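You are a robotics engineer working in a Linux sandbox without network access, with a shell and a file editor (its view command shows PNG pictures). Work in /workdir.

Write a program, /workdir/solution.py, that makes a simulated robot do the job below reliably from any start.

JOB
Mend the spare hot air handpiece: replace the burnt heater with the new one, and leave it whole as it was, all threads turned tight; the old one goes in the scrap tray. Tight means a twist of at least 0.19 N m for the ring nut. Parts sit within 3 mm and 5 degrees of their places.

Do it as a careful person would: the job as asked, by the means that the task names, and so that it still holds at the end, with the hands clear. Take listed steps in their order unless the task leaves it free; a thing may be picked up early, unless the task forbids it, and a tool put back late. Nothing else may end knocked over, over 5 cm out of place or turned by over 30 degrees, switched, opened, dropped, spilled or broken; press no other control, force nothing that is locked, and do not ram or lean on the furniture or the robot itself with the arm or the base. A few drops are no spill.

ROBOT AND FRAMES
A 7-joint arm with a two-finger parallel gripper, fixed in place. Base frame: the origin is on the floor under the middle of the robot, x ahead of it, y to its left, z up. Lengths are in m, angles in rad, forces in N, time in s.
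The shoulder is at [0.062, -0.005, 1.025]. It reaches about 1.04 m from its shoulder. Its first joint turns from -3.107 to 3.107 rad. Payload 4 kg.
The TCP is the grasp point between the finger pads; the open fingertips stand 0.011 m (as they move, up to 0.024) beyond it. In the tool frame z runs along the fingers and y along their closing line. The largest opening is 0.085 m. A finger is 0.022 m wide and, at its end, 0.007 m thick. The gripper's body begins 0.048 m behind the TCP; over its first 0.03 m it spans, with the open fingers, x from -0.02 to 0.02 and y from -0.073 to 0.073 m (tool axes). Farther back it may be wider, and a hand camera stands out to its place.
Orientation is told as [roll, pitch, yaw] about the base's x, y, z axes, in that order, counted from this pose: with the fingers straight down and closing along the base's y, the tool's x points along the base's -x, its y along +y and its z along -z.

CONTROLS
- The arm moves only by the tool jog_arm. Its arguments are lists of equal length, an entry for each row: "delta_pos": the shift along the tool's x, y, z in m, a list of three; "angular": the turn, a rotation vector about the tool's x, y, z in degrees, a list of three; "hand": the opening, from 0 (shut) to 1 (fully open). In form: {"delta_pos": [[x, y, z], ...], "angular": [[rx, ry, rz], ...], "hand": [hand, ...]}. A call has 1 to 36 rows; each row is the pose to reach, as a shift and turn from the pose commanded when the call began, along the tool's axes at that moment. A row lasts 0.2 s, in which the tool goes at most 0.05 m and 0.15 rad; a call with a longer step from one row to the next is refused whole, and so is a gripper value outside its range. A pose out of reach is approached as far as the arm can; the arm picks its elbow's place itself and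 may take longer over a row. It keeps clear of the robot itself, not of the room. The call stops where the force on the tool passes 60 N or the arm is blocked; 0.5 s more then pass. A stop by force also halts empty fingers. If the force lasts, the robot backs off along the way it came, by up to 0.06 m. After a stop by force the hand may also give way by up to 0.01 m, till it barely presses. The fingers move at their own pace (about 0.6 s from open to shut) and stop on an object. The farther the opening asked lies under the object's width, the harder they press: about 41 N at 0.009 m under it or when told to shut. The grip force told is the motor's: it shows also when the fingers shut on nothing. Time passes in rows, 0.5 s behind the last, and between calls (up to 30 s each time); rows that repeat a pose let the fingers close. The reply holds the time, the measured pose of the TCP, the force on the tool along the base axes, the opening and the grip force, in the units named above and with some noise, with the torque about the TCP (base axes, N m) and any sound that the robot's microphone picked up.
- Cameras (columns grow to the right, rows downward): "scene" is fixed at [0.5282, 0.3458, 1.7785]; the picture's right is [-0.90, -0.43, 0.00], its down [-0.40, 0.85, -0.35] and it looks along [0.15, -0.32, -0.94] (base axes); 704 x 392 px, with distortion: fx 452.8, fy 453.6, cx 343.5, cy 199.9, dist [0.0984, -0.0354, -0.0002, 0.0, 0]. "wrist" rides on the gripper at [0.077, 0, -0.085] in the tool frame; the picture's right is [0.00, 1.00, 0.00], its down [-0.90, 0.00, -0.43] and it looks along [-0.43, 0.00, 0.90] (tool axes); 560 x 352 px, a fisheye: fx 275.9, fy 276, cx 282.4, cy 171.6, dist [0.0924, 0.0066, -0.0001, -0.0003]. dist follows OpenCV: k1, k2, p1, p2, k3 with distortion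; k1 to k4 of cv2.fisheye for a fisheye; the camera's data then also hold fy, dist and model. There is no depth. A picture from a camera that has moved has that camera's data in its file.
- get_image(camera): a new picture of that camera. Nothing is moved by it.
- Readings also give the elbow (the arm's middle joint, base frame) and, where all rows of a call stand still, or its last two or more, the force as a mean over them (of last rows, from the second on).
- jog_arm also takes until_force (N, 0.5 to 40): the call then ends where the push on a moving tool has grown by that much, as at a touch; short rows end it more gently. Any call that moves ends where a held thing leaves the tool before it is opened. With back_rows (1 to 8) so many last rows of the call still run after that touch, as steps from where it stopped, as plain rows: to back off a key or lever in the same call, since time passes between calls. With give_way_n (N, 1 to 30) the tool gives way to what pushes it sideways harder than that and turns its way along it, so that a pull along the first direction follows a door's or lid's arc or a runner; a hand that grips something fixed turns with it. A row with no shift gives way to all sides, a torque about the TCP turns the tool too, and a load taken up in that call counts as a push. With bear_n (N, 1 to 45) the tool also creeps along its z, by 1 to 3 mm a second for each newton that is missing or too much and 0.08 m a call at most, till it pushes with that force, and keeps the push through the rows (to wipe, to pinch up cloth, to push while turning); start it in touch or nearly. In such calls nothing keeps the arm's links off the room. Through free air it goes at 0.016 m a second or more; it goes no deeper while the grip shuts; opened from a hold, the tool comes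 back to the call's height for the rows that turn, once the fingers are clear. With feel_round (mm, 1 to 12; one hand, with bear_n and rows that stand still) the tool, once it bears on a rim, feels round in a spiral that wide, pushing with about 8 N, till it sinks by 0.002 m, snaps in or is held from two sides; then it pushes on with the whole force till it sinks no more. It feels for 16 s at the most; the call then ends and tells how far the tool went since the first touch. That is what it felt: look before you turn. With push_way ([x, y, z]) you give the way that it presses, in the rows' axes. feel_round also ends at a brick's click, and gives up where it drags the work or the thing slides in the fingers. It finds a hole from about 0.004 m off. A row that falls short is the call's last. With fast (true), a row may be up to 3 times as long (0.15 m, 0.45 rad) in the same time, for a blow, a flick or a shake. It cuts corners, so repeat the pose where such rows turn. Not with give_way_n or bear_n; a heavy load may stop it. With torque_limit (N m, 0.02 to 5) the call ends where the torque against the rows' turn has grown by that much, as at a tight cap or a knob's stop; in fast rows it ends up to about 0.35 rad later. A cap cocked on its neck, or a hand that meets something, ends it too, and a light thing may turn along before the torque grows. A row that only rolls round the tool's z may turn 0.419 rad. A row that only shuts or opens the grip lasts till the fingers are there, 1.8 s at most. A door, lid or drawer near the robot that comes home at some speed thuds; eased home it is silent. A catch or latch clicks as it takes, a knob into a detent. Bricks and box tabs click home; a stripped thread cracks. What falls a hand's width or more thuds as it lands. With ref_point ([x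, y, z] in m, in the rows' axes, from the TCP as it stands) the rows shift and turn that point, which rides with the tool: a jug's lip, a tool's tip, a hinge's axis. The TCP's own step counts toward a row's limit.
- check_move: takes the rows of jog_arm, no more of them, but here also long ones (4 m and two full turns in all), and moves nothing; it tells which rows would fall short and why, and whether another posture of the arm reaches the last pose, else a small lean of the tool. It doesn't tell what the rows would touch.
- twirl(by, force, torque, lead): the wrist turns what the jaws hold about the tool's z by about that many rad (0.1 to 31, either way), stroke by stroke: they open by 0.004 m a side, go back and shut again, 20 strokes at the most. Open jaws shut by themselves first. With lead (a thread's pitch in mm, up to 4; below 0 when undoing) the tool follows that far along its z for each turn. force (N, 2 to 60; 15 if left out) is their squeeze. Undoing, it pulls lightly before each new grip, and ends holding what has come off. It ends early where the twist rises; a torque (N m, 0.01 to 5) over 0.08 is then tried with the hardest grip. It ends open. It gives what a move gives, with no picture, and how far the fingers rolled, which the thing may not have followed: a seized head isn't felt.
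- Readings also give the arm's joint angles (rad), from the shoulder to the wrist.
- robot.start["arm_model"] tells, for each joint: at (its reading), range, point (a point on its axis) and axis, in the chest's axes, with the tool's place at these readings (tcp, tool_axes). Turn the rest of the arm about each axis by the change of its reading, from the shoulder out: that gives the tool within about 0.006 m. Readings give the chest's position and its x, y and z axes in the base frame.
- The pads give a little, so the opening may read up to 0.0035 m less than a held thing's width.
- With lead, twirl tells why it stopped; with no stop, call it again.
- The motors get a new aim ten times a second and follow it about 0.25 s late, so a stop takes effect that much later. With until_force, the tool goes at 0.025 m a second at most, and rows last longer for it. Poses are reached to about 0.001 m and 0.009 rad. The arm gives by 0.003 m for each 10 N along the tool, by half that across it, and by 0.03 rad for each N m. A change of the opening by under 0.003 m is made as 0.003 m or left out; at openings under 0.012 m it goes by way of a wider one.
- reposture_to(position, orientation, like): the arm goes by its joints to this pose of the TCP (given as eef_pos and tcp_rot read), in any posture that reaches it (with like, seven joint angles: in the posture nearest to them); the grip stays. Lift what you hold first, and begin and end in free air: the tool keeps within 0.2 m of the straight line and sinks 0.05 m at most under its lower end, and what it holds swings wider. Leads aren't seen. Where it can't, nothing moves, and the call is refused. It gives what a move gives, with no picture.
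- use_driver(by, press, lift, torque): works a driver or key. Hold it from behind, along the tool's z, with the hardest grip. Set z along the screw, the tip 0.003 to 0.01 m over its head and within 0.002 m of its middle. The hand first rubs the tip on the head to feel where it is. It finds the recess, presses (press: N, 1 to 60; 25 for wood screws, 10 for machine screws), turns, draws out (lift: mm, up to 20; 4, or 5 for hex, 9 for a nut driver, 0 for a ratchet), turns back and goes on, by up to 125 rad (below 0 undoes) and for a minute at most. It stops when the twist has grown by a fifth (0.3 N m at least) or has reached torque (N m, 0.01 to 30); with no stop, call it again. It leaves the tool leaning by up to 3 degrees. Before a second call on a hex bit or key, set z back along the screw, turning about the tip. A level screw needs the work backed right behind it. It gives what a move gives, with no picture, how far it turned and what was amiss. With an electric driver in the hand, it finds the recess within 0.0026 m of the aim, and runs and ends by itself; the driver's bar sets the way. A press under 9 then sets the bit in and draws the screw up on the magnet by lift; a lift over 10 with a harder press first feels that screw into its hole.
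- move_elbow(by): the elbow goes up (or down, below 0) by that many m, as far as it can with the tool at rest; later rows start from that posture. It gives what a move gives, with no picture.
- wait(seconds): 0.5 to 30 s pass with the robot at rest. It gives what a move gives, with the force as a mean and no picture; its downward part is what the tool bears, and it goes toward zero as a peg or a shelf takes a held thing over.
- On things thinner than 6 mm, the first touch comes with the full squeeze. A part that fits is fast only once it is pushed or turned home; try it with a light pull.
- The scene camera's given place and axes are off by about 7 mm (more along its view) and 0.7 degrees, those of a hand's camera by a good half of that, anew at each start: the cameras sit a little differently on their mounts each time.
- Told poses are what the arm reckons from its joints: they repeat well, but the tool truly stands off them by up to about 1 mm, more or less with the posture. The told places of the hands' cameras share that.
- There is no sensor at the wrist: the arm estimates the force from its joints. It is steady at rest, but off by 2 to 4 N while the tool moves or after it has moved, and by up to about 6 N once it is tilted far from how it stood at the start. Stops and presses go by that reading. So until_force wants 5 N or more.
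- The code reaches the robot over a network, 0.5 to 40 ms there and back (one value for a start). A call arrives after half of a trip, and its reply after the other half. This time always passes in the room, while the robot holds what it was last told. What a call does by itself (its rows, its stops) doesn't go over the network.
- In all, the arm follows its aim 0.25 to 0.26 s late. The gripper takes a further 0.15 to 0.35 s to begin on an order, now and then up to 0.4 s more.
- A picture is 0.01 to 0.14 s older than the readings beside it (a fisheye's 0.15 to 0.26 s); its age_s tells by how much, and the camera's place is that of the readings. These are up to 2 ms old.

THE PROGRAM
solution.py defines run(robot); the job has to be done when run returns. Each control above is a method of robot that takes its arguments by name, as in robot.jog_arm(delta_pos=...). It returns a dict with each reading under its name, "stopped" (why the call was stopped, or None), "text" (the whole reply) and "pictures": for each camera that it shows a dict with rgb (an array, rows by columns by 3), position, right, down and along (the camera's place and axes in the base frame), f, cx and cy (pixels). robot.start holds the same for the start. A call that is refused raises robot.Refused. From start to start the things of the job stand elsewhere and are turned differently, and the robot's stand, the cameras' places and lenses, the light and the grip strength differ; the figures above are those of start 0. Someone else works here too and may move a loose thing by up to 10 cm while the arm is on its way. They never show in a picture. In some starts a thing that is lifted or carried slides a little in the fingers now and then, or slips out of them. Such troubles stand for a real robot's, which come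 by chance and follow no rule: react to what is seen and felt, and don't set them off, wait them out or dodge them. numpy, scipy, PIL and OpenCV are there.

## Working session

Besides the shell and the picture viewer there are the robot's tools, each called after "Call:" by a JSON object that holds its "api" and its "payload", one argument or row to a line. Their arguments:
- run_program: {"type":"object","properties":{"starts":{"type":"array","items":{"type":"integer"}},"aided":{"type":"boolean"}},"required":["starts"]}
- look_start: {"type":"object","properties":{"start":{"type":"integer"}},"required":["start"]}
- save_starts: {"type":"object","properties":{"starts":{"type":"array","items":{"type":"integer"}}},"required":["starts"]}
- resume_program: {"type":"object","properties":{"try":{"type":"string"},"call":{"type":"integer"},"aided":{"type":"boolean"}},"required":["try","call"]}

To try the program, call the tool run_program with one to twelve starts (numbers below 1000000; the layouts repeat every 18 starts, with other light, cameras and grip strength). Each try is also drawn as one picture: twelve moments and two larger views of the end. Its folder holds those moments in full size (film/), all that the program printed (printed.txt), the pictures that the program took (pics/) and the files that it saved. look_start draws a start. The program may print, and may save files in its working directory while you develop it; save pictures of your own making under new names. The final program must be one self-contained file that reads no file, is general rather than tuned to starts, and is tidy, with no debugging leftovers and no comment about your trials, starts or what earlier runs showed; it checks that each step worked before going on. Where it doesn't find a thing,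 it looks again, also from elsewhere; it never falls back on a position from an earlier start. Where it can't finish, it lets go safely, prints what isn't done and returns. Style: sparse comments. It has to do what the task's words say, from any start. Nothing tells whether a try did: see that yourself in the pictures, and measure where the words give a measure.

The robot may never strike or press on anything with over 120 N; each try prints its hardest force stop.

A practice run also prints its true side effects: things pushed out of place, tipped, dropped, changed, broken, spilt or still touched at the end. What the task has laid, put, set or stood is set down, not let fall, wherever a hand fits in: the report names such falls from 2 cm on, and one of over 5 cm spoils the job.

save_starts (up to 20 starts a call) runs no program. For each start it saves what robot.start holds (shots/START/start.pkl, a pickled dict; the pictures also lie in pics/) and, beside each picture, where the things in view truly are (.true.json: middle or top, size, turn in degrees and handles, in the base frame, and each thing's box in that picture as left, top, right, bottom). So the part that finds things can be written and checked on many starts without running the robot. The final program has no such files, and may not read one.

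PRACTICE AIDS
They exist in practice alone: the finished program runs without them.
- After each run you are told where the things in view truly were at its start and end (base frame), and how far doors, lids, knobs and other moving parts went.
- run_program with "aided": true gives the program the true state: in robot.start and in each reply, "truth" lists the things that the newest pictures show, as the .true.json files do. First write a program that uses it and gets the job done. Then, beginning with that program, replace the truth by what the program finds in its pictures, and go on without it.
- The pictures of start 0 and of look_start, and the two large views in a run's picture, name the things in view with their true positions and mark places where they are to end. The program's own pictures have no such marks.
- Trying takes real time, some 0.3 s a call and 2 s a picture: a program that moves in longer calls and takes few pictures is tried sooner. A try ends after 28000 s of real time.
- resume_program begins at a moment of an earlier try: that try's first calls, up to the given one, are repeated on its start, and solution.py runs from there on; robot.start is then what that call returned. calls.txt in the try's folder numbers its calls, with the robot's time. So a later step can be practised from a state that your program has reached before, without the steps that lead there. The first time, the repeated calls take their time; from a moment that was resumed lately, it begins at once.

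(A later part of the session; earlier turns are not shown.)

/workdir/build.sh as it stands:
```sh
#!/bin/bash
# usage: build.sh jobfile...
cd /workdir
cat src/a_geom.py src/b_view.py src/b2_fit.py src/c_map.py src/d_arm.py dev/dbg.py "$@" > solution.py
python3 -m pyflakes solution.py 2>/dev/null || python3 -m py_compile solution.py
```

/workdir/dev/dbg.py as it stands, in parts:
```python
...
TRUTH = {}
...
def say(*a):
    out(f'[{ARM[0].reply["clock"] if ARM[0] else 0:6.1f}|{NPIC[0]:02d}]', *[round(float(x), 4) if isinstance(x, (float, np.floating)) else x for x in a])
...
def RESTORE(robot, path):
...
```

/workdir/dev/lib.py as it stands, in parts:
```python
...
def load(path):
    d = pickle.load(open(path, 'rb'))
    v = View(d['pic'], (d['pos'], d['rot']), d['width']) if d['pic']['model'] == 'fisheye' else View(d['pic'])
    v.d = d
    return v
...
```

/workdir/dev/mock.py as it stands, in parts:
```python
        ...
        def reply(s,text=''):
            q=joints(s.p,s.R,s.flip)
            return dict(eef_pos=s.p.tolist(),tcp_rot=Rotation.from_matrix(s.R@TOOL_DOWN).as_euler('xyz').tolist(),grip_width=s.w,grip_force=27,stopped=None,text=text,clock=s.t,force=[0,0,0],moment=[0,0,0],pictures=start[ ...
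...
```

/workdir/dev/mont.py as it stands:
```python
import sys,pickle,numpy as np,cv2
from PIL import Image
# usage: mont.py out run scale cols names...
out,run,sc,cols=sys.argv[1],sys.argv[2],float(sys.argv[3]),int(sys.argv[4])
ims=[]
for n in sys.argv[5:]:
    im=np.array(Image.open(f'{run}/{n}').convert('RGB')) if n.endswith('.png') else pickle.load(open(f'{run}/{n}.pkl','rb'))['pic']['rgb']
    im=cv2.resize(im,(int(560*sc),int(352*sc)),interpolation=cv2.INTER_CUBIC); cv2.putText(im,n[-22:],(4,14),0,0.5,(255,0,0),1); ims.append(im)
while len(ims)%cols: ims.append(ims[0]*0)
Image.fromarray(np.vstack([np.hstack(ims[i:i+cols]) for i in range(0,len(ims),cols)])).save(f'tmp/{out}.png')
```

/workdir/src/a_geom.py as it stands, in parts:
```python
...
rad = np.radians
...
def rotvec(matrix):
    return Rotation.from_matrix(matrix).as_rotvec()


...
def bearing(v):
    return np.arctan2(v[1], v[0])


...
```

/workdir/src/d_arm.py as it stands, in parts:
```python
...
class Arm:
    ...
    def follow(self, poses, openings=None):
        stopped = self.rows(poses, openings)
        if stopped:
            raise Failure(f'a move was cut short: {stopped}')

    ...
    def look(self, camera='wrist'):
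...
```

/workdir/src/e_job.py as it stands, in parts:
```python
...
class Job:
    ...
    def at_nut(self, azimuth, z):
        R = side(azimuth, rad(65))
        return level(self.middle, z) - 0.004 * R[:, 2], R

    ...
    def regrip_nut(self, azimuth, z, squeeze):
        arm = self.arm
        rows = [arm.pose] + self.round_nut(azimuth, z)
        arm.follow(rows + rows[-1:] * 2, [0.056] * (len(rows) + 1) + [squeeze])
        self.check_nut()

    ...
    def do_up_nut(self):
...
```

```bash
cd /workdir && for s in 54 55 56 57 58 59 60 63 66; do echo "-- $s $(grep undone runs/030_start$s/log.txt | tail -1 | cut -c12-)"; grep "\] done\|holds" runs/030_start$s/log.txt | awk 'NR==1{print} {a[NR]=$0} END{for(i=NR-5;i<=NR;i++) print a[i]}' | cut -c12-110; grep "\] end" runs/030_start$s/log.txt | cut -c12-30; done
```

```text
-- 54  undone 3.25 risen 0.0052 30.2
 done 0.25 None -0.01 0.0474 30.8 0.8558
 done 2.75 None 0.01 -0.1355 16.8 0.8502
 holds [[-0.01, 0.05, 0.02, 0.13], [0.11, 0.01, 0.02, 0.08]]
 done 2.9989 stopped -0.05 0.0 16.7 0.8493
 holds [[0.17, 0.19, 0.3, 0.22], [0.55, 0.46, 0.8, 0.75]]
 done 3.2489 None 0.07 0.3196 15.5 0.8506
 holds [[0.16, 0.35, 0.31, 0.69], [0.16, 0.69, 0.87, 1.0]]
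-- 55  undone 3.125 risen 0.0042 35.2
 done 0.2083 None 0.16 -0.0798 36.2 0.8561
 done 2.9167 None 0.14 -0.1188 16.9 0.8513
 holds [[0.18, 0.24, 0.2, 0.12], [0.01, 0.24, 0.03, 0.26]]
 done 3.125 None 0.58 0.2551 17.3 0.8507
 holds [[0.43, 0.47, 0.47, 0.52], [0.33, -0.06, 0.39, 0.47]]
 done 3.1915 stopped 0.29 0.0 17.4 0.8503
 holds [[0.86, 0.87, 1.0, 0.85], [1.15, 1.11, 1.19, 1.1]]
 end 0.0 True steel
-- 56  undone 3.125 risen 0.0047 33.7
 done 0.2083 None 0.09 -0.4442 33.9 0.8564
 done 3.125 None 0.48 0.2296 18.2 0.8521
 holds [[0.24, 0.29, 0.42, 0.32], [0.64, 0.29, 0.69, 0.47]]
 done 3.3333 None 0.39 0.7808 18.0 0.8517
 holds [[0.59, 0.7, 0.65, 0.41], [0.68, 0.81, 0.39, 0.59]]
 done 3.4489 stopped -0.07 0.0 20.4 0.8509
 holds [[0.26, 0.29, 0.46, 0.56], [1.18, 1.3, 1.4, 1.34]]
 end 0.0 True steel
-- 57  undone 3.125 risen 0.0046 29.8
 done 0.2083 None 0.36 -0.17 29.6 0.8562
 done 2.7747 None 0.1 0.1898 29.5 0.8506
 holds [[0.22, 0.03, 0.12, 0.21], [0.2, 0.11, 0.29, -0.04]]
 done 2.8748 stopped 0.59 0.0 29.6 0.8506
 holds [[0.54, 0.51, 0.55, 0.54], [0.01, 0.19, 0.09, -0.13]]
 done 2.9418 stopped 0.58 0.0 30.1 0.8506
 holds [[0.88, 0.63, 0.64, 0.72], [0.94, 0.71, 1.12, 0.85]]
 end 0.0004 True st
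-- 58  undone 2.9167 risen 0.0037 28.6
 done 0.1944 None -0.2 -0.1806 28.5 0.8559
 done 3.0233 stopped -0.36 0.0 28.5 0.8501
 holds [[0.01, 0.15, -0.06, 0.42], [1.3, 1.49, 1.67, 2.44]]
 done 3.0561 stopped -0.43 0.0 29.0 0.8503
 holds [[-0.18, -0.18, -0.15, -0.31], [0.73, 0.62, 0.46, 0.47]]
 done 3.0766 stopped -0.56 0.0 27.1 0.8507
 holds [[-0.12, 0.36, 0.6, 0.37], [0.86, 1.6, 1.66, 1.79]]
 end -0.0003 True s
-- 59  undone 3.1111 risen 0.0045 38.1
 done 0.2222 None 0.19 -0.0208 38.7 0.8563
 done 2.3786 None 0.04 0.1122 17.7 0.8514
 done 2.5875 stopped 0.33 0.0 17.7 0.8508
 done 2.7789 stopped 0.1 0.0 19.1 0.8509
 holds [[0.06, 0.24, 0.26, 0.13], [0.26, -0.13, 0.33, -0.17]]
 done 2.9801 stopped -0.06 0.0 17.4 0.8498
 holds [[0.31, 0.45, 0.57, 0.66], [0.98, 0.98, 1.34, 1.43]]
 end -0.0004 True s
-- 60  undone 3.125 risen 0.0036 40.9
 done 0.2083 None 0.17 -0.1904 41.0 0.8574
 done 2.7083 None 0.02 -0.0277 18.9 0.8515
 holds [[0.0, 0.11, 0.15, 0.15], [-0.19, -0.13, -0.12, -0.24]]
 done 2.9167 None 0.19 -0.0798 19.0 0.8514
 holds [[0.19, 0.15, 0.15, 0.32], [0.14, 0.15, 0.16, 0.06]]
 done 3.125 None 0.31 0.3626 16.4 0.8516
 holds [[0.7, 0.78, 0.78, 0.75], [0.41, 1.05, 0.83, 1.0]]
 end 0.0001 True st
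-- 63  undone 3.125 risen 0.0035 33.9
 done 0.2083 None 0.05 -0.1156 33.4 0.8565
 done 2.9167 None 0.05 -0.1028 19.0 0.8508
 holds [[0.17, 0.18, 0.19, 0.04], [0.09, 0.38, 0.35, 0.48]]
 done 3.0672 stopped -0.14 0.0 19.2 0.8512
 holds [[0.11, 0.01, 0.23, 0.24], [0.9, 1.09, 1.1, 1.27]]
 done 3.2756 None 0.23 0.6315 19.0 0.8506
 holds [[0.33, 0.71, 0.63, 0.35], [1.32, 1.49, 1.63, 1.34]]
 end 0.0005 True st
-- 66  undone 3.0694 risen 0.0051 32.2
 done 0.2361 None 0.24 -0.1564 32.1 0.857
 done 2.8333 None 0.16 -0.1456 17.9 0.8512
 holds [[0.45, 0.47, 0.43, 0.39], [0.14, -0.25, 0.1, -0.17]]
 done 3.0694 None 0.39 0.1572 18.0 0.8512
 holds [[0.56, 0.76, 0.77, 0.59], [0.58, 0.49, 0.23, 0.53]]
 done 3.19 stopped 0.03 0.0 18.5 0.8511
 holds [[0.49, 0.93, 0.88, 0.85], [1.01, 1.36, 1.35, 1.65]]
 end 0.0004 True st
```

```bash
cd /workdir && for s in 54 55 56 57 58 59 60 63 66; do echo "-- $s"; grep "hop\|SLID\|heard\|pressed\|\] hold \|\] grip" runs/030_start$s/log.txt | sed 's/np.float..//g' | cut -c1-105 ; done
```

```text
-- 54
   !! 224.2 heard: pop [0.6949, -0.049, 0.8979] 0.0151
[ 252.6|17] grip (85, 0, (0.0)) 0.027 0.041
[ 270.8|19] grip (85, 0, (0.059789132)) 0.027 0.053
[ 283.6|19] grip (85, 0, (0.0)) 0.027 0.041
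[ 289.1|21] grip (85, 0, (0.0)) 0.027 0.059
[ 302.7|23] hold 0.0602 0.0059
[ 314.4|23] grip (85, 0, (0.0)) 0.027 0.041
[ 320.2|25] grip (85, 0, (0.0)) 0.027 0.041
[ 333.7|27] hold 0.043 0.0072
[ 355.4|28] hop [0. 0.] [ -0.2951   0.0335 847.5387] False
   !! 358.8 heard: snap [0.6923, -0.0431, 0.8889] 0.0151
[ 358.8|28] pressed [ 0.5229 -0.5944  0.1733] True
[ 388.1|32] hop [0. 0.] [  0.3934   0.1195 858.059 ] True
[ 422.7|37] hop [0. 0.] [ -0.6163  -0.4769 844.8003] True
-- 55
   !! 231.2 heard: pop [0.59, -0.0835, 0.8974] 0.0156
[ 259.4|17] grip (85, 0, (0.0)) 0.027 0.041
[ 278.2|19] grip (85, 0, (0.0)) 0.027 0.041
[ 290.0|21] hold 0.0424 0.007
[ 307.1|22] SLID put_in new heater [-1.9 -0.2 -0.6] tilt -0.2 0.0152
[ 312.1|22] hop [0. 0.] [ -0.1153   0.0457 849.1842] False
   !! 316.2 heard: snap [0.5871, -0.0776, 0.8902] 0.0152
[ 316.2|22] pressed [ 0.2467 -0.4643  1.9711] True
[ 346.5|26] hop [0. 0.] [  0.1725   0.1246 857.9108] True
[ 375.5|31] hop [0. 0.] [ -0.3184  -0.0644 920.8045] True
[ 388.4|31] hop [ 0.3 -0. ] [  0.0588  -0.242  844.7092] True
-- 56
   !! 221.5 heard: pop [0.6251, -0.0488, 0.8978] 0.0151
[ 249.3|17] grip (85, -5, (0.0)) 0.027 0.053
[ 256.9|19] grip (85, -5, (0.0)) 0.027 0.047
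[ 268.6|20] SLID pick_heater new heater [ 1.9 -0.2 -0. ] tilt 0.2 0.0155
[ 271.2|21] hold 0.0487 0.0056
[ 294.6|22] hop [0. 0.] [ -0.436    0.0862 845.8648] False
   !! 297.9 heard: snap [0.6214, -0.0418, 0.893] 0.0155
[ 297.9|22] pressed [ 0.4028 -0.6827 -1.59  ] True
[ 329.1|26] hop [0. 0.] [  0.3122  -0.1431 858.1994] True
[ 362.9|31] hop [0. 0.] [ -0.7236  -0.4534 919.8933] True
[ 371.9|31] hop [0.1 0. ] [ -0.0624  -0.1361 845.1227] True
-- 57
   !! 226.7 heard: pop [0.6254, -0.0483, 0.8974] 0.0151
[ 255.6|17] grip (85, 0, (0.0)) 0.027 0.041
[ 273.9|19] grip (85, 0, (0.0)) 0.027 0.041
[ 291.4|21] SLID pick_heater new heater [-2.  -0.  -0.3] tilt 0.4 0.0157
[ 291.4|21] hold 0.0429 0.0073
[ 307.6|22] SLID put_in new heater [-1.9 -0.1  0.4] tilt -0.3 0.0157
[ 313.5|22] hop [0. 0.] [ -0.0919   0.0708 848.5365] False
   !! 317.8 heard: snap [0.6221, -0.0426, 0.8899] 0.0157
[ 317.8|22] pressed [ 0.1996 -0.5471  1.1885] True
[ 349.1|26] hop [0. 0.] [  0.7963  -0.4348 858.0672] True
[ 390.9|31] hop [0. 0.] [  0.1949   0.1461 845.2938] True
-- 58
   !! 223.2 heard: pop [0.6011, -0.0776, 0.8985] 0.0155
[ 250.5|17] grip (85, 0, (0.0)) 0.027 0.041
[ 258.8|19] grip (85, 0, (0.0)) 0.027 0.041
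[ 271.6|21] hold 0.0426 0.0068
[ 293.7|22] hop [0. 0.] [ -0.2007  -0.1327 847.6533] False
   !! 296.9 heard: snap [0.5978, -0.0706, 0.8887] 0.0151
[ 296.9|22] pressed [ 0.4198 -0.2612  0.224 ] True
[ 327.2|26] hop [0. 0.] [  0.1208   0.5374 858.0887] True
[ 366.3|31] hop [0. 0.] [ -0.4846  -0.2195 844.9085] True
-- 59
   !! 224.8 heard: pop [0.659, 0.0568, 0.8976] 0.0155
[ 254.5|17] grip (95, -5, (0.0)) 0.027 0.041
[ 269.5|19] grip (95, -5, (0.0)) 0.027 0.041
[ 279.6|20] SLID pick_heater new heater [ 2.2  0.1 -1.1] tilt 0.2 0.0155
[ 282.3|21] hold 0.0398 0.006
[ 297.5|22] SLID put_in new heater [ 2.   0.4 -0.8] tilt -0.1 0.0155
[ 302.4|22] hop [0. 0.] [ -0.3249   0.5077 845.426 ] False
   !! 306.0 heard: snap [0.6546, 0.062, 0.8835] 0.0155
[ 306.0|22] pressed [ 0.8951 -0.9574 -2.093 ] True
[ 337.9|26] hop [0. 0.] [ -0.1643   0.1872 858.0952] True
[ 370.9|31] hop [0. 0.] [  0.1953   0.5163 844.8996] True
-- 60
   !! 230.2 heard: pop [0.6255, -0.049, 0.8983] 0.0151
[ 249.8|16] SLID scrap_old_heater burnt heater [-2.8  0.1  1.3] tilt -0.2 0.0151
[ 258.6|17] grip (85, 0, (0.0)) 0.027 0.041
[ 276.5|19] grip (85, 0, (0.0)) 0.027 0.041
[ 290.8|21] hold 0.043 0.0072
[ 313.5|22] hop [0. 0.] [  0.466    0.1965 848.0872] False
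   !! 316.8 heard: snap [0.622, -0.0424, 0.8898] 0.0157
[ 316.8|22] pressed [0.1035 0.2787 1.0067] True
[ 334.7|25] SLID take mica sleeve [ 0.4  0.3 -3. ] tilt -0.1 0.02
[ 339.6|26] SLID put_in mica sleeve [ 0.5 -0.2 -3.4] tilt -0.2 0.02
[ 345.4|26] hop [0. 0.] [ -0.6469  -0.1918 913.7371] True
[ 350.3|26] hop [ 0.6 -0. ] [  0.0032  -0.4767 913.9013] True
[ 357.9|26] hop [0.9 0.1] [  0.3176  -0.502  913.7944] True
[ 364.7|26] hop [1.2 0.1] [  1.019    0.0978 913.7883] True
[ 372.3|26] hop [-1.7  0.1] [ -1.929    0.1637 857.8252] True
[ 400.9|31] hop [0. 0.] [  0.1609   0.018  921.1924] True
[ 409.4|31] hop [-0.4  0. ] [ -0.0135   0.1117 918.7924] True
[ 416.0|31] hop [-0.6 -0.1] [ -0.394   -0.2561 921.1925] True
[ 424.2|31] hop [0.8 0. ] [  0.4781   0.546  844.9005] True
-- 63
   !! 227.2 heard: pop [0.66, -0.0138, 0.8972] 0.015
[ 257.3|17] grip (90, 0, (0.0)) 0.027 0.041
[ 265.4|19] grip (90, 0, (0.0)) 0.027 0.041
[ 284.0|21] hold 0.0408 0.0072
[ 305.7|22] hop [0. 0.] [  0.3239  -0.0234 848.2555] False
   !! 309.1 heard: snap [0.6564, -0.008, 0.8871] 0.015
[ 309.1|22] pressed [ 0.4886 -0.4423  0.6178] True
[ 337.6|26] hop [0. 0.] [ -0.2914   0.0066 858.7054] True
[ 364.4|31] hop [0. 0.] [ -0.2068  -0.0146 929.7865] True
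[ 375.7|31] hop [ 0.9 -0. ] [  0.4243  -0.5679 844.932 ] True
-- 66
   !! 218.1 heard: pop [0.6581, 0.1262, 0.8986] 0.0156
[ 248.1|17] grip (85, 0, (0.0)) 0.027 0.041
[ 254.5|19] grip (85, 0, (0.0)) 0.027 0.041
[ 267.9|21] hold 0.042 0.0067
[ 291.7|22] hop [0. 0.] [ -0.6262  -0.5195 846.8024] False
   !! 295.9 heard: snap [0.6537, 0.1308, 0.8873] 0.0156
[ 295.9|22] pressed [ 0.8882 -0.807  -0.5758] True
[ 323.7|26] hop [0. 0.] [ -0.2559   0.0741 858.0785] True
[ 358.7|31] hop [0. 0.] [ -0.405   -0.4768 845.0036] True
```

```bash
cd /workdir && grep -h "KEEP barrel" runs/030_start5{4,7,8}/log.txt runs/030_start60/log.txt; for s in 54 57 58 60; do wc -l runs/030_start$s/calls.txt; done; head -3 runs/030_start54/calls.txt; grep -n "" runs/030_start54/calls.txt | sed -n 262,268p; cat > dev/x5.py <<'E'

def run(robot):
    import glob
    for f in glob.glob('/workdir/runs/030_start*/state_barrel.pk'):
        s = pickle.load(open(f, 'rb'))
        if np.linalg.norm(s['arm']['p'] - np.array(robot.start['eef_pos'])) < 0.002 and str(round(robot.start['clock'], 1)) + '|' in open(f.replace('state_barrel.pk', 'log.txt')).read(): break
    say(f)
    job = RESTORE(robot, f); arm = job.arm
    holds = job.nut_holds
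    def probe(azimuth, z):
        r = holds(azimuth, z)
        if r:
            def note(tag):
                arm.look()
                say(tag, 'cmd', round(np.degrees(bearing(-arm.R[:, 2])), 1), 'hand', round(np.degrees(bearing(-arm.rot[:, 2])), 2), 'nut', TRUTH['ring nut']['yaw'], 'M', arm.reply['moment'][2], 'lag', round(np.degrees(rotvec(arm.rot @ arm.R.T)[2]), 2), arm.reply['grip_force'])
            note('tight')
            w = arm.opening
            job.regrip_nut(job.work + rad(15), z, w); note('regrip')
            for k in list(range(1, 13)) + list(range(11, -12, -1)):
                arm.follow([job.at_nut(job.work + rad(15 - 1.5 * k), z)] * 2); note(k)
        return r
    job.nut_holds = probe
    job.do_up_nut()
E
./build.sh src/e_job.py dev/x5.py
```

```text
[ 429.3|38] KEEP barrel call 266
[ 397.1|32] KEEP barrel call 242
[ 373.0|32] KEEP barrel call 230
[ 428.8|32] KEEP barrel call 283
315 runs/030_start54/calls.txt
294 runs/030_start57/calls.txt
304 runs/030_start58/calls.txt
334 runs/030_start60/calls.txt
1 7.9 s reposture_to
2 9.0 s jog_arm
3 10.1 s wait
262:262 425.3 s jog_arm
263:263 426.8 s jog_arm
264:264 428.3 s jog_arm
265:265 429.3 s wait
266:266 429.3 s get_image
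267:267 430.3 s jog_arm
268:268 433.3 s jog_arm
```

Call:
{"api": "resume_program", "payload": {
  "try": "030_start58",
  "call": 230,
  "aided": true
}}

```text
start 58: the program ran to its end; ended at 608 s after 181 calls; force stops 0; side effects: none; picture: runs/031_start58/film.png
truly, at the start (base frame, m): steel barrel middle [0.605, -0.086, 0.896], turned 180.0 degrees; heat guard middle [0.605, -0.086, 0.879], turned 180.0 degrees; new heater middle [0.521, -0.024, 0.749], turned 153.0 degrees; ring nut middle [0.605, -0.086, 0.849], turned 180.0 degrees; air nozzle middle [0.605, -0.086, 0.953], turned 180.0 degrees; scrap top [0.718, 0.066, 0.744], turned 157.0 degrees
truly, at the end (base frame, m): steel barrel middle [0.604, -0.086, 0.896], turned -179.0 degrees; heat guard middle [0.605, -0.086, 0.879], turned -141.0 degrees; ring nut middle [0.605, -0.086, 0.849], turned -141.0 degrees; air nozzle middle [0.604, -0.086, 0.953], turned -179.0 degrees; burnt heater middle [0.716, 0.059, 0.753], turned 67.0 degrees; scrap top [0.718, 0.066, 0.744], turned 157.0 degrees; scrap tray middle [0.718, 0.066, 0.755], turned 157.0 degrees; heater stand middle [0.805, -0.106, 0.748], turned 180.0 degrees; leaflet middle [0.7, -0.33, 0.873], turned -165.0 degrees
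```

Call:
{"api": "resume_program", "payload": {
  "try": "030_start54",
  "call": 266,
  "aided": true
}}

```text
start 54: the program ran to its end; ended at 629 s after 153 calls; force stops 0; side effects: none; picture: runs/032_start54/film.png
truly, at the start (base frame, m): steel barrel middle [0.701, -0.057, 0.896], turned -135.0 degrees; heat guard middle [0.701, -0.057, 0.879], turned -135.0 degrees; new heater middle [0.831, 0.002, 0.749], turned -107.0 degrees; ring nut middle [0.701, -0.057, 0.849], turned -135.0 degrees; air nozzle middle [0.701, -0.057, 0.953], turned -135.0 degrees; scrap top [0.754, 0.154, 0.744], turned -113.0 degrees
truly, at the end (base frame, m): steel barrel middle [0.7, -0.057, 0.896], turned -135.0 degrees; heat guard middle [0.701, -0.057, 0.879], turned -14.0 degrees; ring nut middle [0.701, -0.057, 0.849], turned -14.0 degrees; air nozzle middle [0.7, -0.057, 0.953], turned -135.0 degrees; burnt heater middle [0.755, 0.156, 0.754], turned 147.0 degrees; scrap top [0.755, 0.154, 0.744], turned -113.0 degrees; scrap tray middle [0.755, 0.154, 0.755], turned -113.0 degrees; heater stand middle [0.857, 0.07, 0.748], turned -135.0 degrees; leaflet middle [0.817, -0.267, 0.873], turned -144.0 degrees
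```

```bash
cd /workdir && for r in 031_start58 032_start54; do head -1 runs/$r/log.txt; grep "holds\|cmd" runs/$r/log.txt | cut -c12-100; done
```

```text
[   0.0|00] /workdir/runs/030_start58/state_barrel.pk
 holds [[-0.29, -0.2, -0.37, -0.02], [0.12, 0.23, 0.18, -0.09]]
 holds [[-0.31, -0.25, -0.16, -0.3], [-0.04, 0.03, 0.04, 0.06]]
 holds [[-0.05, 0.04, -0.06, 0.06], [0.6, 0.39, 0.63, 0.22]]
 holds [[-0.06, -0.25, 0.22, 0.2], [0.7, 0.94, 0.89, 1.3]]
 holds [[-0.07, -0.13, -0.04, 0.13], [0.67, 0.95, 0.68, 1.73]]
 holds [[-0.07, -0.05, -0.15, 0.67], [1.03, 0.64, 1.28, 2.03]]
 holds [[0.02, 0.68, 0.6, 0.25], [0.85, 1.43, 1.96, 1.58]]
 tight cmd 132.5 hand 133.7 nut -176.0 M 0.41 lag 1.3 28.1
 regrip cmd 131.0 hand 131.06 nut -175.0 M -0.33 lag 0.13 29.1
 1 cmd 129.5 hand 130.49 nut -176.0 M -0.01 lag 1.05 28.5
 2 cmd 128.0 hand 129.17 nut -176.0 M -0.06 lag 1.24 28.9
 3 cmd 126.5 hand 127.96 nut -176.0 M 0.45 lag 1.54 28.6
 4 cmd 125.0 hand 126.12 nut -176.0 M 0.39 lag 1.21 29.0
 5 cmd 123.5 hand 124.76 nut -176.0 M -0.24 lag 1.32 28.7
 6 cmd 122.0 hand 123.14 nut -176.0 M 0.05 lag 1.23 28.9
 7 cmd 120.5 hand 121.65 nut -176.0 M 0.24 lag 1.24 28.8
 8 cmd 119.0 hand 119.88 nut -176.0 M 0.14 lag 0.96 28.4
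 9 cmd 117.5 hand 118.32 nut -176.0 M 0.12 lag 0.93 28.4
 10 cmd 116.0 hand 116.96 nut -176.0 M -0.08 lag 1.04 28.4
 11 cmd 114.5 hand 115.35 nut -176.0 M 0.26 lag 0.94 28.4
 12 cmd 113.0 hand 113.63 nut -176.0 M -0.16 lag 0.72 27.2
 11 cmd 114.5 hand 114.03 nut -175.0 M -0.44 lag -0.38 27.5
 10 cmd 116.0 hand 115.69 nut -173.0 M -0.56 lag -0.21 27.3
 9 cmd 117.5 hand 117.23 nut -172.0 M -0.39 lag -0.16 27.5
 8 cmd 119.0 hand 118.61 nut -170.0 M -0.62 lag -0.29 26.9
 7 cmd 120.5 hand 120.21 nut -169.0 M -0.66 lag -0.18 28.1
 6 cmd 122.0 hand 121.53 nut -167.0 M -0.24 lag -0.36 27.4
 5 cmd 123.5 hand 123.02 nut -166.0 M -0.34 lag -0.37 27.6
 4 cmd 125.0 hand 124.62 nut -164.0 M -0.58 lag -0.27 27.6
 3 cmd 126.5 hand 126.34 nut -163.0 M -0.32 lag -0.05 27.6
 2 cmd 128.0 hand 127.78 nut -161.0 M -0.63 lag -0.12 27.2
 1 cmd 129.5 hand 129.21 nut -160.0 M -0.46 lag -0.19 27.6
 0 cmd 131.0 hand 130.77 nut -158.0 M -0.17 lag -0.15 27.6
 -1 cmd 132.5 hand 132.54 nut -157.0 M -0.35 lag 0.13 28.0
 -2 cmd 134.0 hand 133.79 nut -155.0 M -0.29 lag -0.1 27.5
 -3 cmd 135.5 hand 135.22 nut -154.0 M -0.43 lag -0.17 27.3
 -4 cmd 137.0 hand 136.83 nut -152.0 M -0.37 lag -0.07 27.3
 -5 cmd 138.5 hand 138.32 nut -151.0 M -0.25 lag -0.08 27.4
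 -6 cmd 140.0 hand 139.75 nut -149.0 M -0.3 lag -0.14 27.7
 -7 cmd 141.5 hand 141.35 nut -148.0 M -0.39 lag -0.04 27.0
 -8 cmd 143.0 hand 142.96 nut -146.0 M -0.43 lag 0.06 28.1
 -9 cmd 144.5 hand 144.5 nut -144.0 M -0.43 lag 0.11 28.0
 -10 cmd 146.0 hand 146.18 nut -143.0 M -0.54 lag 0.26 27.5
 -11 cmd 147.5 hand 147.66 nut -141.0 M -0.27 lag 0.26 27.7
[   0.0|00] /workdir/runs/030_start54/state_barrel.pk
 holds [[-0.06, -0.09, -0.16, 0.05], [0.24, -0.05, 0.07, 0.26]]
 holds [[0.31, 0.2, 0.02, 0.72], [0.57, 0.4, 0.6, 0.66]]
 holds [[0.53, 0.71, 0.6, 0.7], [1.2, 1.27, 1.35, 1.2]]
 tight cmd 156.1 hand 157.11 nut -48.0 M 0.49 lag 0.97 17.0
 regrip cmd 135.0 hand 135.56 nut -48.0 M 0.19 lag 0.61 17.8
 1 cmd 133.5 hand 134.58 nut -48.0 M 0.43 lag 1.14 17.9
 2 cmd 132.0 hand 132.85 nut -48.0 M 0.25 lag 0.93 17.8
 3 cmd 130.5 hand 131.71 nut -48.0 M 0.38 lag 1.29 18.4
 4 cmd 129.0 hand 130.09 nut -48.0 M 0.38 lag 1.19 18.2
 5 cmd 127.5 hand 128.47 nut -48.0 M 0.26 lag 1.1 18.4
 6 cmd 126.0 hand 127.04 nut -48.0 M 0.24 lag 1.17 17.9
 7 cmd 124.5 hand 125.31 nut -48.0 M 0.11 lag 0.96 17.4
 8 cmd 123.0 hand 123.93 nut -48.0 M 0.22 lag 1.08 17.0
 9 cmd 121.5 hand 122.23 nut -48.0 M 0.1 lag 0.85 16.7
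 10 cmd 120.0 hand 120.84 nut -48.0 M 0.26 lag 0.99 16.2
 11 cmd 118.5 hand 119.36 nut -48.0 M 0.17 lag 0.99 17.9
 12 cmd 117.0 hand 118.16 nut -48.0 M 0.27 lag 1.29 17.5
 11 cmd 118.5 hand 118.55 nut -48.0 M -0.12 lag 0.2 17.0
 10 cmd 120.0 hand 120.05 nut -46.0 M -0.06 lag 0.18 17.3
 9 cmd 121.5 hand 121.61 nut -45.0 M -0.01 lag 0.21 17.1
 8 cmd 123.0 hand 122.94 nut -43.0 M -0.11 lag 0.02 17.7
 7 cmd 124.5 hand 124.49 nut -42.0 M -0.02 lag 0.06 17.4
 6 cmd 126.0 hand 126.21 nut -40.0 M 0.02 lag 0.28 16.8
 5 cmd 127.5 hand 127.83 nut -39.0 M -0.15 lag 0.37 17.4
 4 cmd 129.0 hand 128.97 nut -37.0 M -0.24 lag 0.02 17.7
 3 cmd 130.5 hand 130.58 nut -36.0 M -0.3 lag 0.12 17.5
 2 cmd 132.0 hand 132.31 nut -34.0 M -0.18 lag 0.33 17.4
 1 cmd 133.5 hand 133.67 nut -33.0 M -0.19 lag 0.22 17.2
 0 cmd 135.0 hand 135.1 nut -31.0 M -0.16 lag 0.15 17.4
 -1 cmd 136.5 hand 136.77 nut -30.0 M -0.06 lag 0.31 17.5
 -2 cmd 138.0 hand 138.08 nut -28.0 M -0.06 lag 0.13 17.9
 -3 cmd 139.5 hand 139.69 nut -27.0 M -0.1 lag 0.23 17.4
 -4 cmd 141.0 hand 141.25 nut -25.0 M -0.18 lag 0.27 17.5
 -5 cmd 142.5 hand 142.85 nut -24.0 M -0.05 lag 0.37 17.9
 -6 cmd 144.0 hand 144.23 nut -22.0 M -0.09 lag 0.25 17.9
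 -7 cmd 145.5 hand 146.12 nut -20.0 M -0.07 lag 0.63 17.4
 -8 cmd 147.0 hand 147.27 nut -19.0 M 0.04 lag 0.28 17.6
 -9 cmd 148.5 hand 149.15 nut -17.0 M 0.19 lag 0.68 17.7
 -10 cmd 150.0 hand 150.52 nut -16.0 M 0.28 lag 0.56 17.7
 -11 cmd 151.5 hand 152.13 nut -14.0 M 0.19 lag 0.66 17.2
```

```bash
cd /workdir && sed -n '/scrapped/,/KEEP heater/p' runs/030_start54/log.txt | sed 's/array//g;s/np.float..//g' | cut -c1-160 | head -30; grep -n "pick_heater" runs/030_start54/replies.txt | head -22 | cut -c1-260; python3 dev/mont.py m runs/030_start54 1.0 2 18_study_heater 19_study_heater 20_study_heater 22_pick_heater
```

```text
[ 252.6|17] KEEP scrapped call 126
[ 252.6|17] grip (85, 0, (0.0)) 0.027 0.041
[ 270.8|19] study Lying(middle=([0.8319, 0.0035, 0.749 ]), axis=([-0.9642,  0.2606, -0.0484]), agreement=(0.9434523809523809)) new heater [0.831, 0.002, 0.749] 
[ 270.8|19] fits Lying(middle=([0.8317, 0.0029, 0.749 ]), axis=([-0.9617,  0.2699, -0.048 ]), agreement=(0.7336309523809524)) Lying(middle=([0.8296, 0.0032, 0.7
[ 270.8|19] grip (85, 0, (0.059789132)) 0.027 0.053
[ 282.0|19] at heater [-0.3256 -0.4485  7.2686] [-1.0, 0.8, 0.0]
[ 283.6|19] grip (85, 0, (0.0)) 0.027 0.041
[ 289.1|21] study Lying(middle=([0.8318, 0.0034, 0.749 ]), axis=([-0.9626,  0.2665, -0.0483]), agreement=(1.0)) new heater [0.831, 0.002, 0.749] 93
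[ 289.1|21] fits Lying(middle=([0.8317, 0.003 , 0.749 ]), axis=([-0.9637,  0.2625, -0.0479]), agreement=(0.9151785714285714)) Lying(middle=([0.8296, 0.0032, 0.7
[ 289.1|21] grip (85, 0, (0.0)) 0.027 0.059
[ 297.6|21] at heater [ 0.2884 -0.1657  0.1691] [0.4, -0.2, -0.4]
[ 300.1|22] held pick_heater new heater [-0.2  0.3  0. ] tilt 0.3 0.0157
[ 302.7|23] held pick_heater new heater [-0.1  0.9 -0.9] tilt 0.3 0.0157
[ 302.7|23] picked [-0.0585  0.      0.0231] 85.0097
[ 302.7|23] hold 0.0602 0.0059
[ 310.8|23] laid [ 0.0007 -0.0007  0.0002]
[ 314.4|23] grip (85, 0, (0.0)) 0.027 0.041
[ 320.2|25] study Lying(middle=([ 0.5228, -0.1972,  0.749 ]), axis=([-0.2078,  0.977 , -0.0487]), agreement=(0.9895833333333334)) new heater [0.521, -0.198, 0.7
[ 320.2|25] fits Lying(middle=([ 0.522 , -0.1972,  0.7491]), axis=([-0.2139,  0.9757, -0.0481]), agreement=(0.7611607142857144)) Lying(middle=([ 0.5215, -0.1962
[ 320.2|25] grip (85, 0, (0.0)) 0.027 0.041
[ 328.4|25] at heater [ 0.3838  0.6308 -0.4328] [-0.3, 0.5, -1.6]
[ 331.1|26] held pick_heater new heater [-1.   0.3  0.1] tilt 0.2 0.0157
[ 333.7|27] held pick_heater new heater [-0.5  0.3 -0.5] tilt 0.2 0.0151
[ 333.7|27] picked [-0.0414 -0.      0.0204] 84.9667
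[ 333.7|27] hold 0.043 0.0072
[ 349.4|28] held put_in new heater [-0.2  0.3 -0.2] tilt -0.2 0.0151
[ 355.4|28] hop [0. 0.] [ -0.2951   0.0335 847.5387] False
   !! 358.8 heard: snap [0.6923, -0.0431, 0.8889] 0.0151
[ 358.8|28] pressed [ 0.5229 -0.5944  0.1733] True
[ 362.1|28] KEEP heater call 203
110:127 253.8 fit_new_heater>pick_heater>study_heater>fingers [753.3 149.5 842.1] cmd [753.2 149.7 842.8] F [0.2, 0.6, -1.8] M [-0.09, -0.13, -0.06] 0.0596 0.0 q [0.307, 1.105, 0.48, 0.726, -0.56, 1.306, -2.103] 
111:128 255.8 fit_new_heater>pick_heater>study_heater>travel [752.8 148.7 962.7] cmd [753.2 149.7 842.8] F [0.9, 1.6, -0.8] M [-0.18, 0.07, -0.04] 0.0599 0.1 q [0.251, 1.059, 0.483, 0.414, -0.539, 1.623, -2.215] 
112:129 263.5 fit_new_heater>pick_heater>study_heater>travel [803.5  41.4 887.3] cmd [753.2 149.7 962.8] F [1.0, 0.8, -1.0] M [-0.09, 0.06, -0.27] 0.0596 0.0 q [0.075, 1.215, 0.141, 0.279, -0.129, 1.532, 1.66] 
113:130 266.8 fit_new_heater>pick_heater>study_heater>travel [813.    6.9 834.1] cmd [803.5  42.  887.7] F [-0.1, 0.0, -0.3] M [-0.08, -0.18, -0.12] 0.0599 0.1 q [0.044, 1.255, 0.14, 0.36, -0.101, 1.405, 2.869] 
114:131 267.8 fit_new_heater>pick_heater>study_heater>look [813.4   6.8 834.4] cmd [813.8   7.2 834.9] F [0.0, 0.4, 0.0] M [-0.12, -0.15, -0.12] 0.0596 0.1 q [0.044, 1.255, 0.14, 0.36, -0.099, 1.403, 2.869] 
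115:133 269.8 fit_new_heater>pick_heater>study_heater>travel [805.1 -21.1 833.7] cmd [813.8   7.2 834.9] F [0.8, -0.7, -0.6] M [0.15, -0.1, -0.12] 0.0596 0.0 q [0.01, 1.204, 0.131, 0.476, -0.094, 1.335, 2.916] 
116:134 270.8 fit_new_heater>pick_heater>study_heater>look [805.2 -21.1 833.9] cmd [805.8 -21.7 834.9] F [0.7, -0.8, -0.6] M [0.17, -0.11, -0.12] 0.0596 0.0 q [0.01, 1.204, 0.131, 0.476, -0.094, 1.335, 2.916] 
117:136 274.1 fit_new_heater>pick_heater>travel [804.8   9.3 814.9] cmd [805.8 -21.7 834.9] F [1.3, 1.3, -1.1] M [-0.24, 0.05, -0.12] 0.0599 0.2 q [0.054, 1.222, 0.129, 0.496, -0.089, 1.302, 2.868] 
118:137 276.2 fit_new_heater>pick_heater>fingers [804.2  10.6 815.2] cmd [804.6  10.5 815.1] F [2.0, 1.6, -1.1] M [-0.18, 0.1, -0.17] 0.0268 0.1 q [0.056, 1.22, 0.129, 0.503, -0.089, 1.299, 2.866] 
119:138 277.1 fit_new_heater>pick_heater>settle [806.8   9.1 796.7] cmd [804.6  10.5 815.1] F [0.4, 0.3, -1.3] M [-0.08, -0.08, -0.21] 0.0268 0.0 q [0.052, 1.246, 0.126, 0.499, -0.087, 1.276, 2.866] 
120:139 278.0 fit_new_heater>pick_heater>settle [806.6  10.3 797.1] cmd [806.8   9.2 796.8] F [0.1, 0.5, -1.4] M [-0.2, -0.18, -0.23] 0.0268 0.0 q [0.058, 1.236, 0.127, 0.524, -0.084, 1.255, 2.864] 
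121:140 279.0 fit_new_heater>pick_heater>settle [806.7  10.2 796.6] cmd [806.8  10.  797.2] F [0.6, 0.0, -2.1] M [-0.1, -0.11, -0.18] 0.0268 0.0 q [0.058, 1.236, 0.127, 0.524, -0.084, 1.253, 2.864] 
122:141 279.9 fit_new_heater>pick_heater>settle [806.8  10.1 797.4] cmd [806.8  10.  797. ] F [0.3, -0.2, -0.8] M [-0.03, -0.11, -0.05] 0.0268 0.2 q [0.056, 1.237, 0.126, 0.52, -0.084, 1.257, 2.864] 
123:142 282.0 fit_new_heater>pick_heater>touch [810.8   8.2 772.8] cmd [806.9   9.9 797.3] F [-1.0, 0.8, 0.0] M [-0.14, -0.2, -0.26] 0.0268 0.1 q [0.051, 1.279, 0.12, 0.504, -0.08, 1.23, 2.864] stopped
124:143 283.6 fit_new_heater>pick_heater>move [802.6  11.8 824.7] cmd [810.8   8.2 772.8] F [1.6, -0.1, -1.7] M [0.25, 0.01, -0.25] 0.0268 0.1 q [0.056, 1.194, 0.113, 0.529, -0.068, 1.29, 2.859] 
125:144 284.8 fit_new_heater>pick_heater>study_heater>fingers [802.5  11.5 825.2] cmd [803.3  10.8 825. ] F [0.9, 0.0, -1.2] M [0.23, -0.09, -0.24] 0.0596 0.1 q [0.056, 1.194, 0.112, 0.529, -0.068, 1.292, 2.868] 
126:145 285.9 fit_new_heater>pick_heater>study_heater>travel [812.6   8.8 834.5] cmd [803.3  10.8 825. ] F [0.1, -0.5, -0.9] M [0.14, -0.09, -0.18] 0.0599 0.1 q [0.044, 1.244, 0.112, 0.384, -0.07, 1.384, 2.868] 
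127:146 287.0 fit_new_heater>pick_heater>study_heater>look [812.6   8.8 834.9] cmd [813.7   7.9 834.9] F [-0.1, -0.4, -0.8] M [0.14, -0.12, -0.18] 0.0599 0.1 q [0.045, 1.243, 0.112, 0.386, -0.07, 1.384, 2.868] 
128:148 288.1 fit_new_heater>pick_heater>study_heater>travel [804.9 -20.7 835. ] cmd [813.7   7.9 834.9] F [0.7, 0.3, -0.7] M [0.03, 0.08, -0.13] 0.0599 0.1 q [0.005, 1.199, 0.103, 0.487, -0.066, 1.326, 2.911] 
129:149 289.1 fit_new_heater>pick_heater>study_heater>look [805.  -20.3 834.6] cmd [805.5 -20.9 834.9] F [0.8, 0.5, -0.9] M [0.0, 0.1, -0.14] 0.0599 0.1 q [0.007, 1.199, 0.103, 0.485, -0.066, 1.326, 2.911] 
130:151 291.6 fit_new_heater>pick_heater>travel [798.2  12.8 814.7] cmd [805.5 -20.9 834.9] F [-0.1, 0.2, -1.3] M [-0.13, 0.01, -0.13] 0.0599 0.0 q [0.056, 1.185, 0.099, 0.581, -0.058, 1.248, 2.869] 
131:152 292.9 fit_new_heater>pick_heater>fingers [798.2  12.7 814.6] cmd [798.8  11.9 815.1] F [0.2, 0.1, -0.9] M [-0.12, 0.03, -0.11] 0.0268 0.1 q [0.056, 1.187, 0.099, 0.581, -0.058, 1.248, 2.869] 
```

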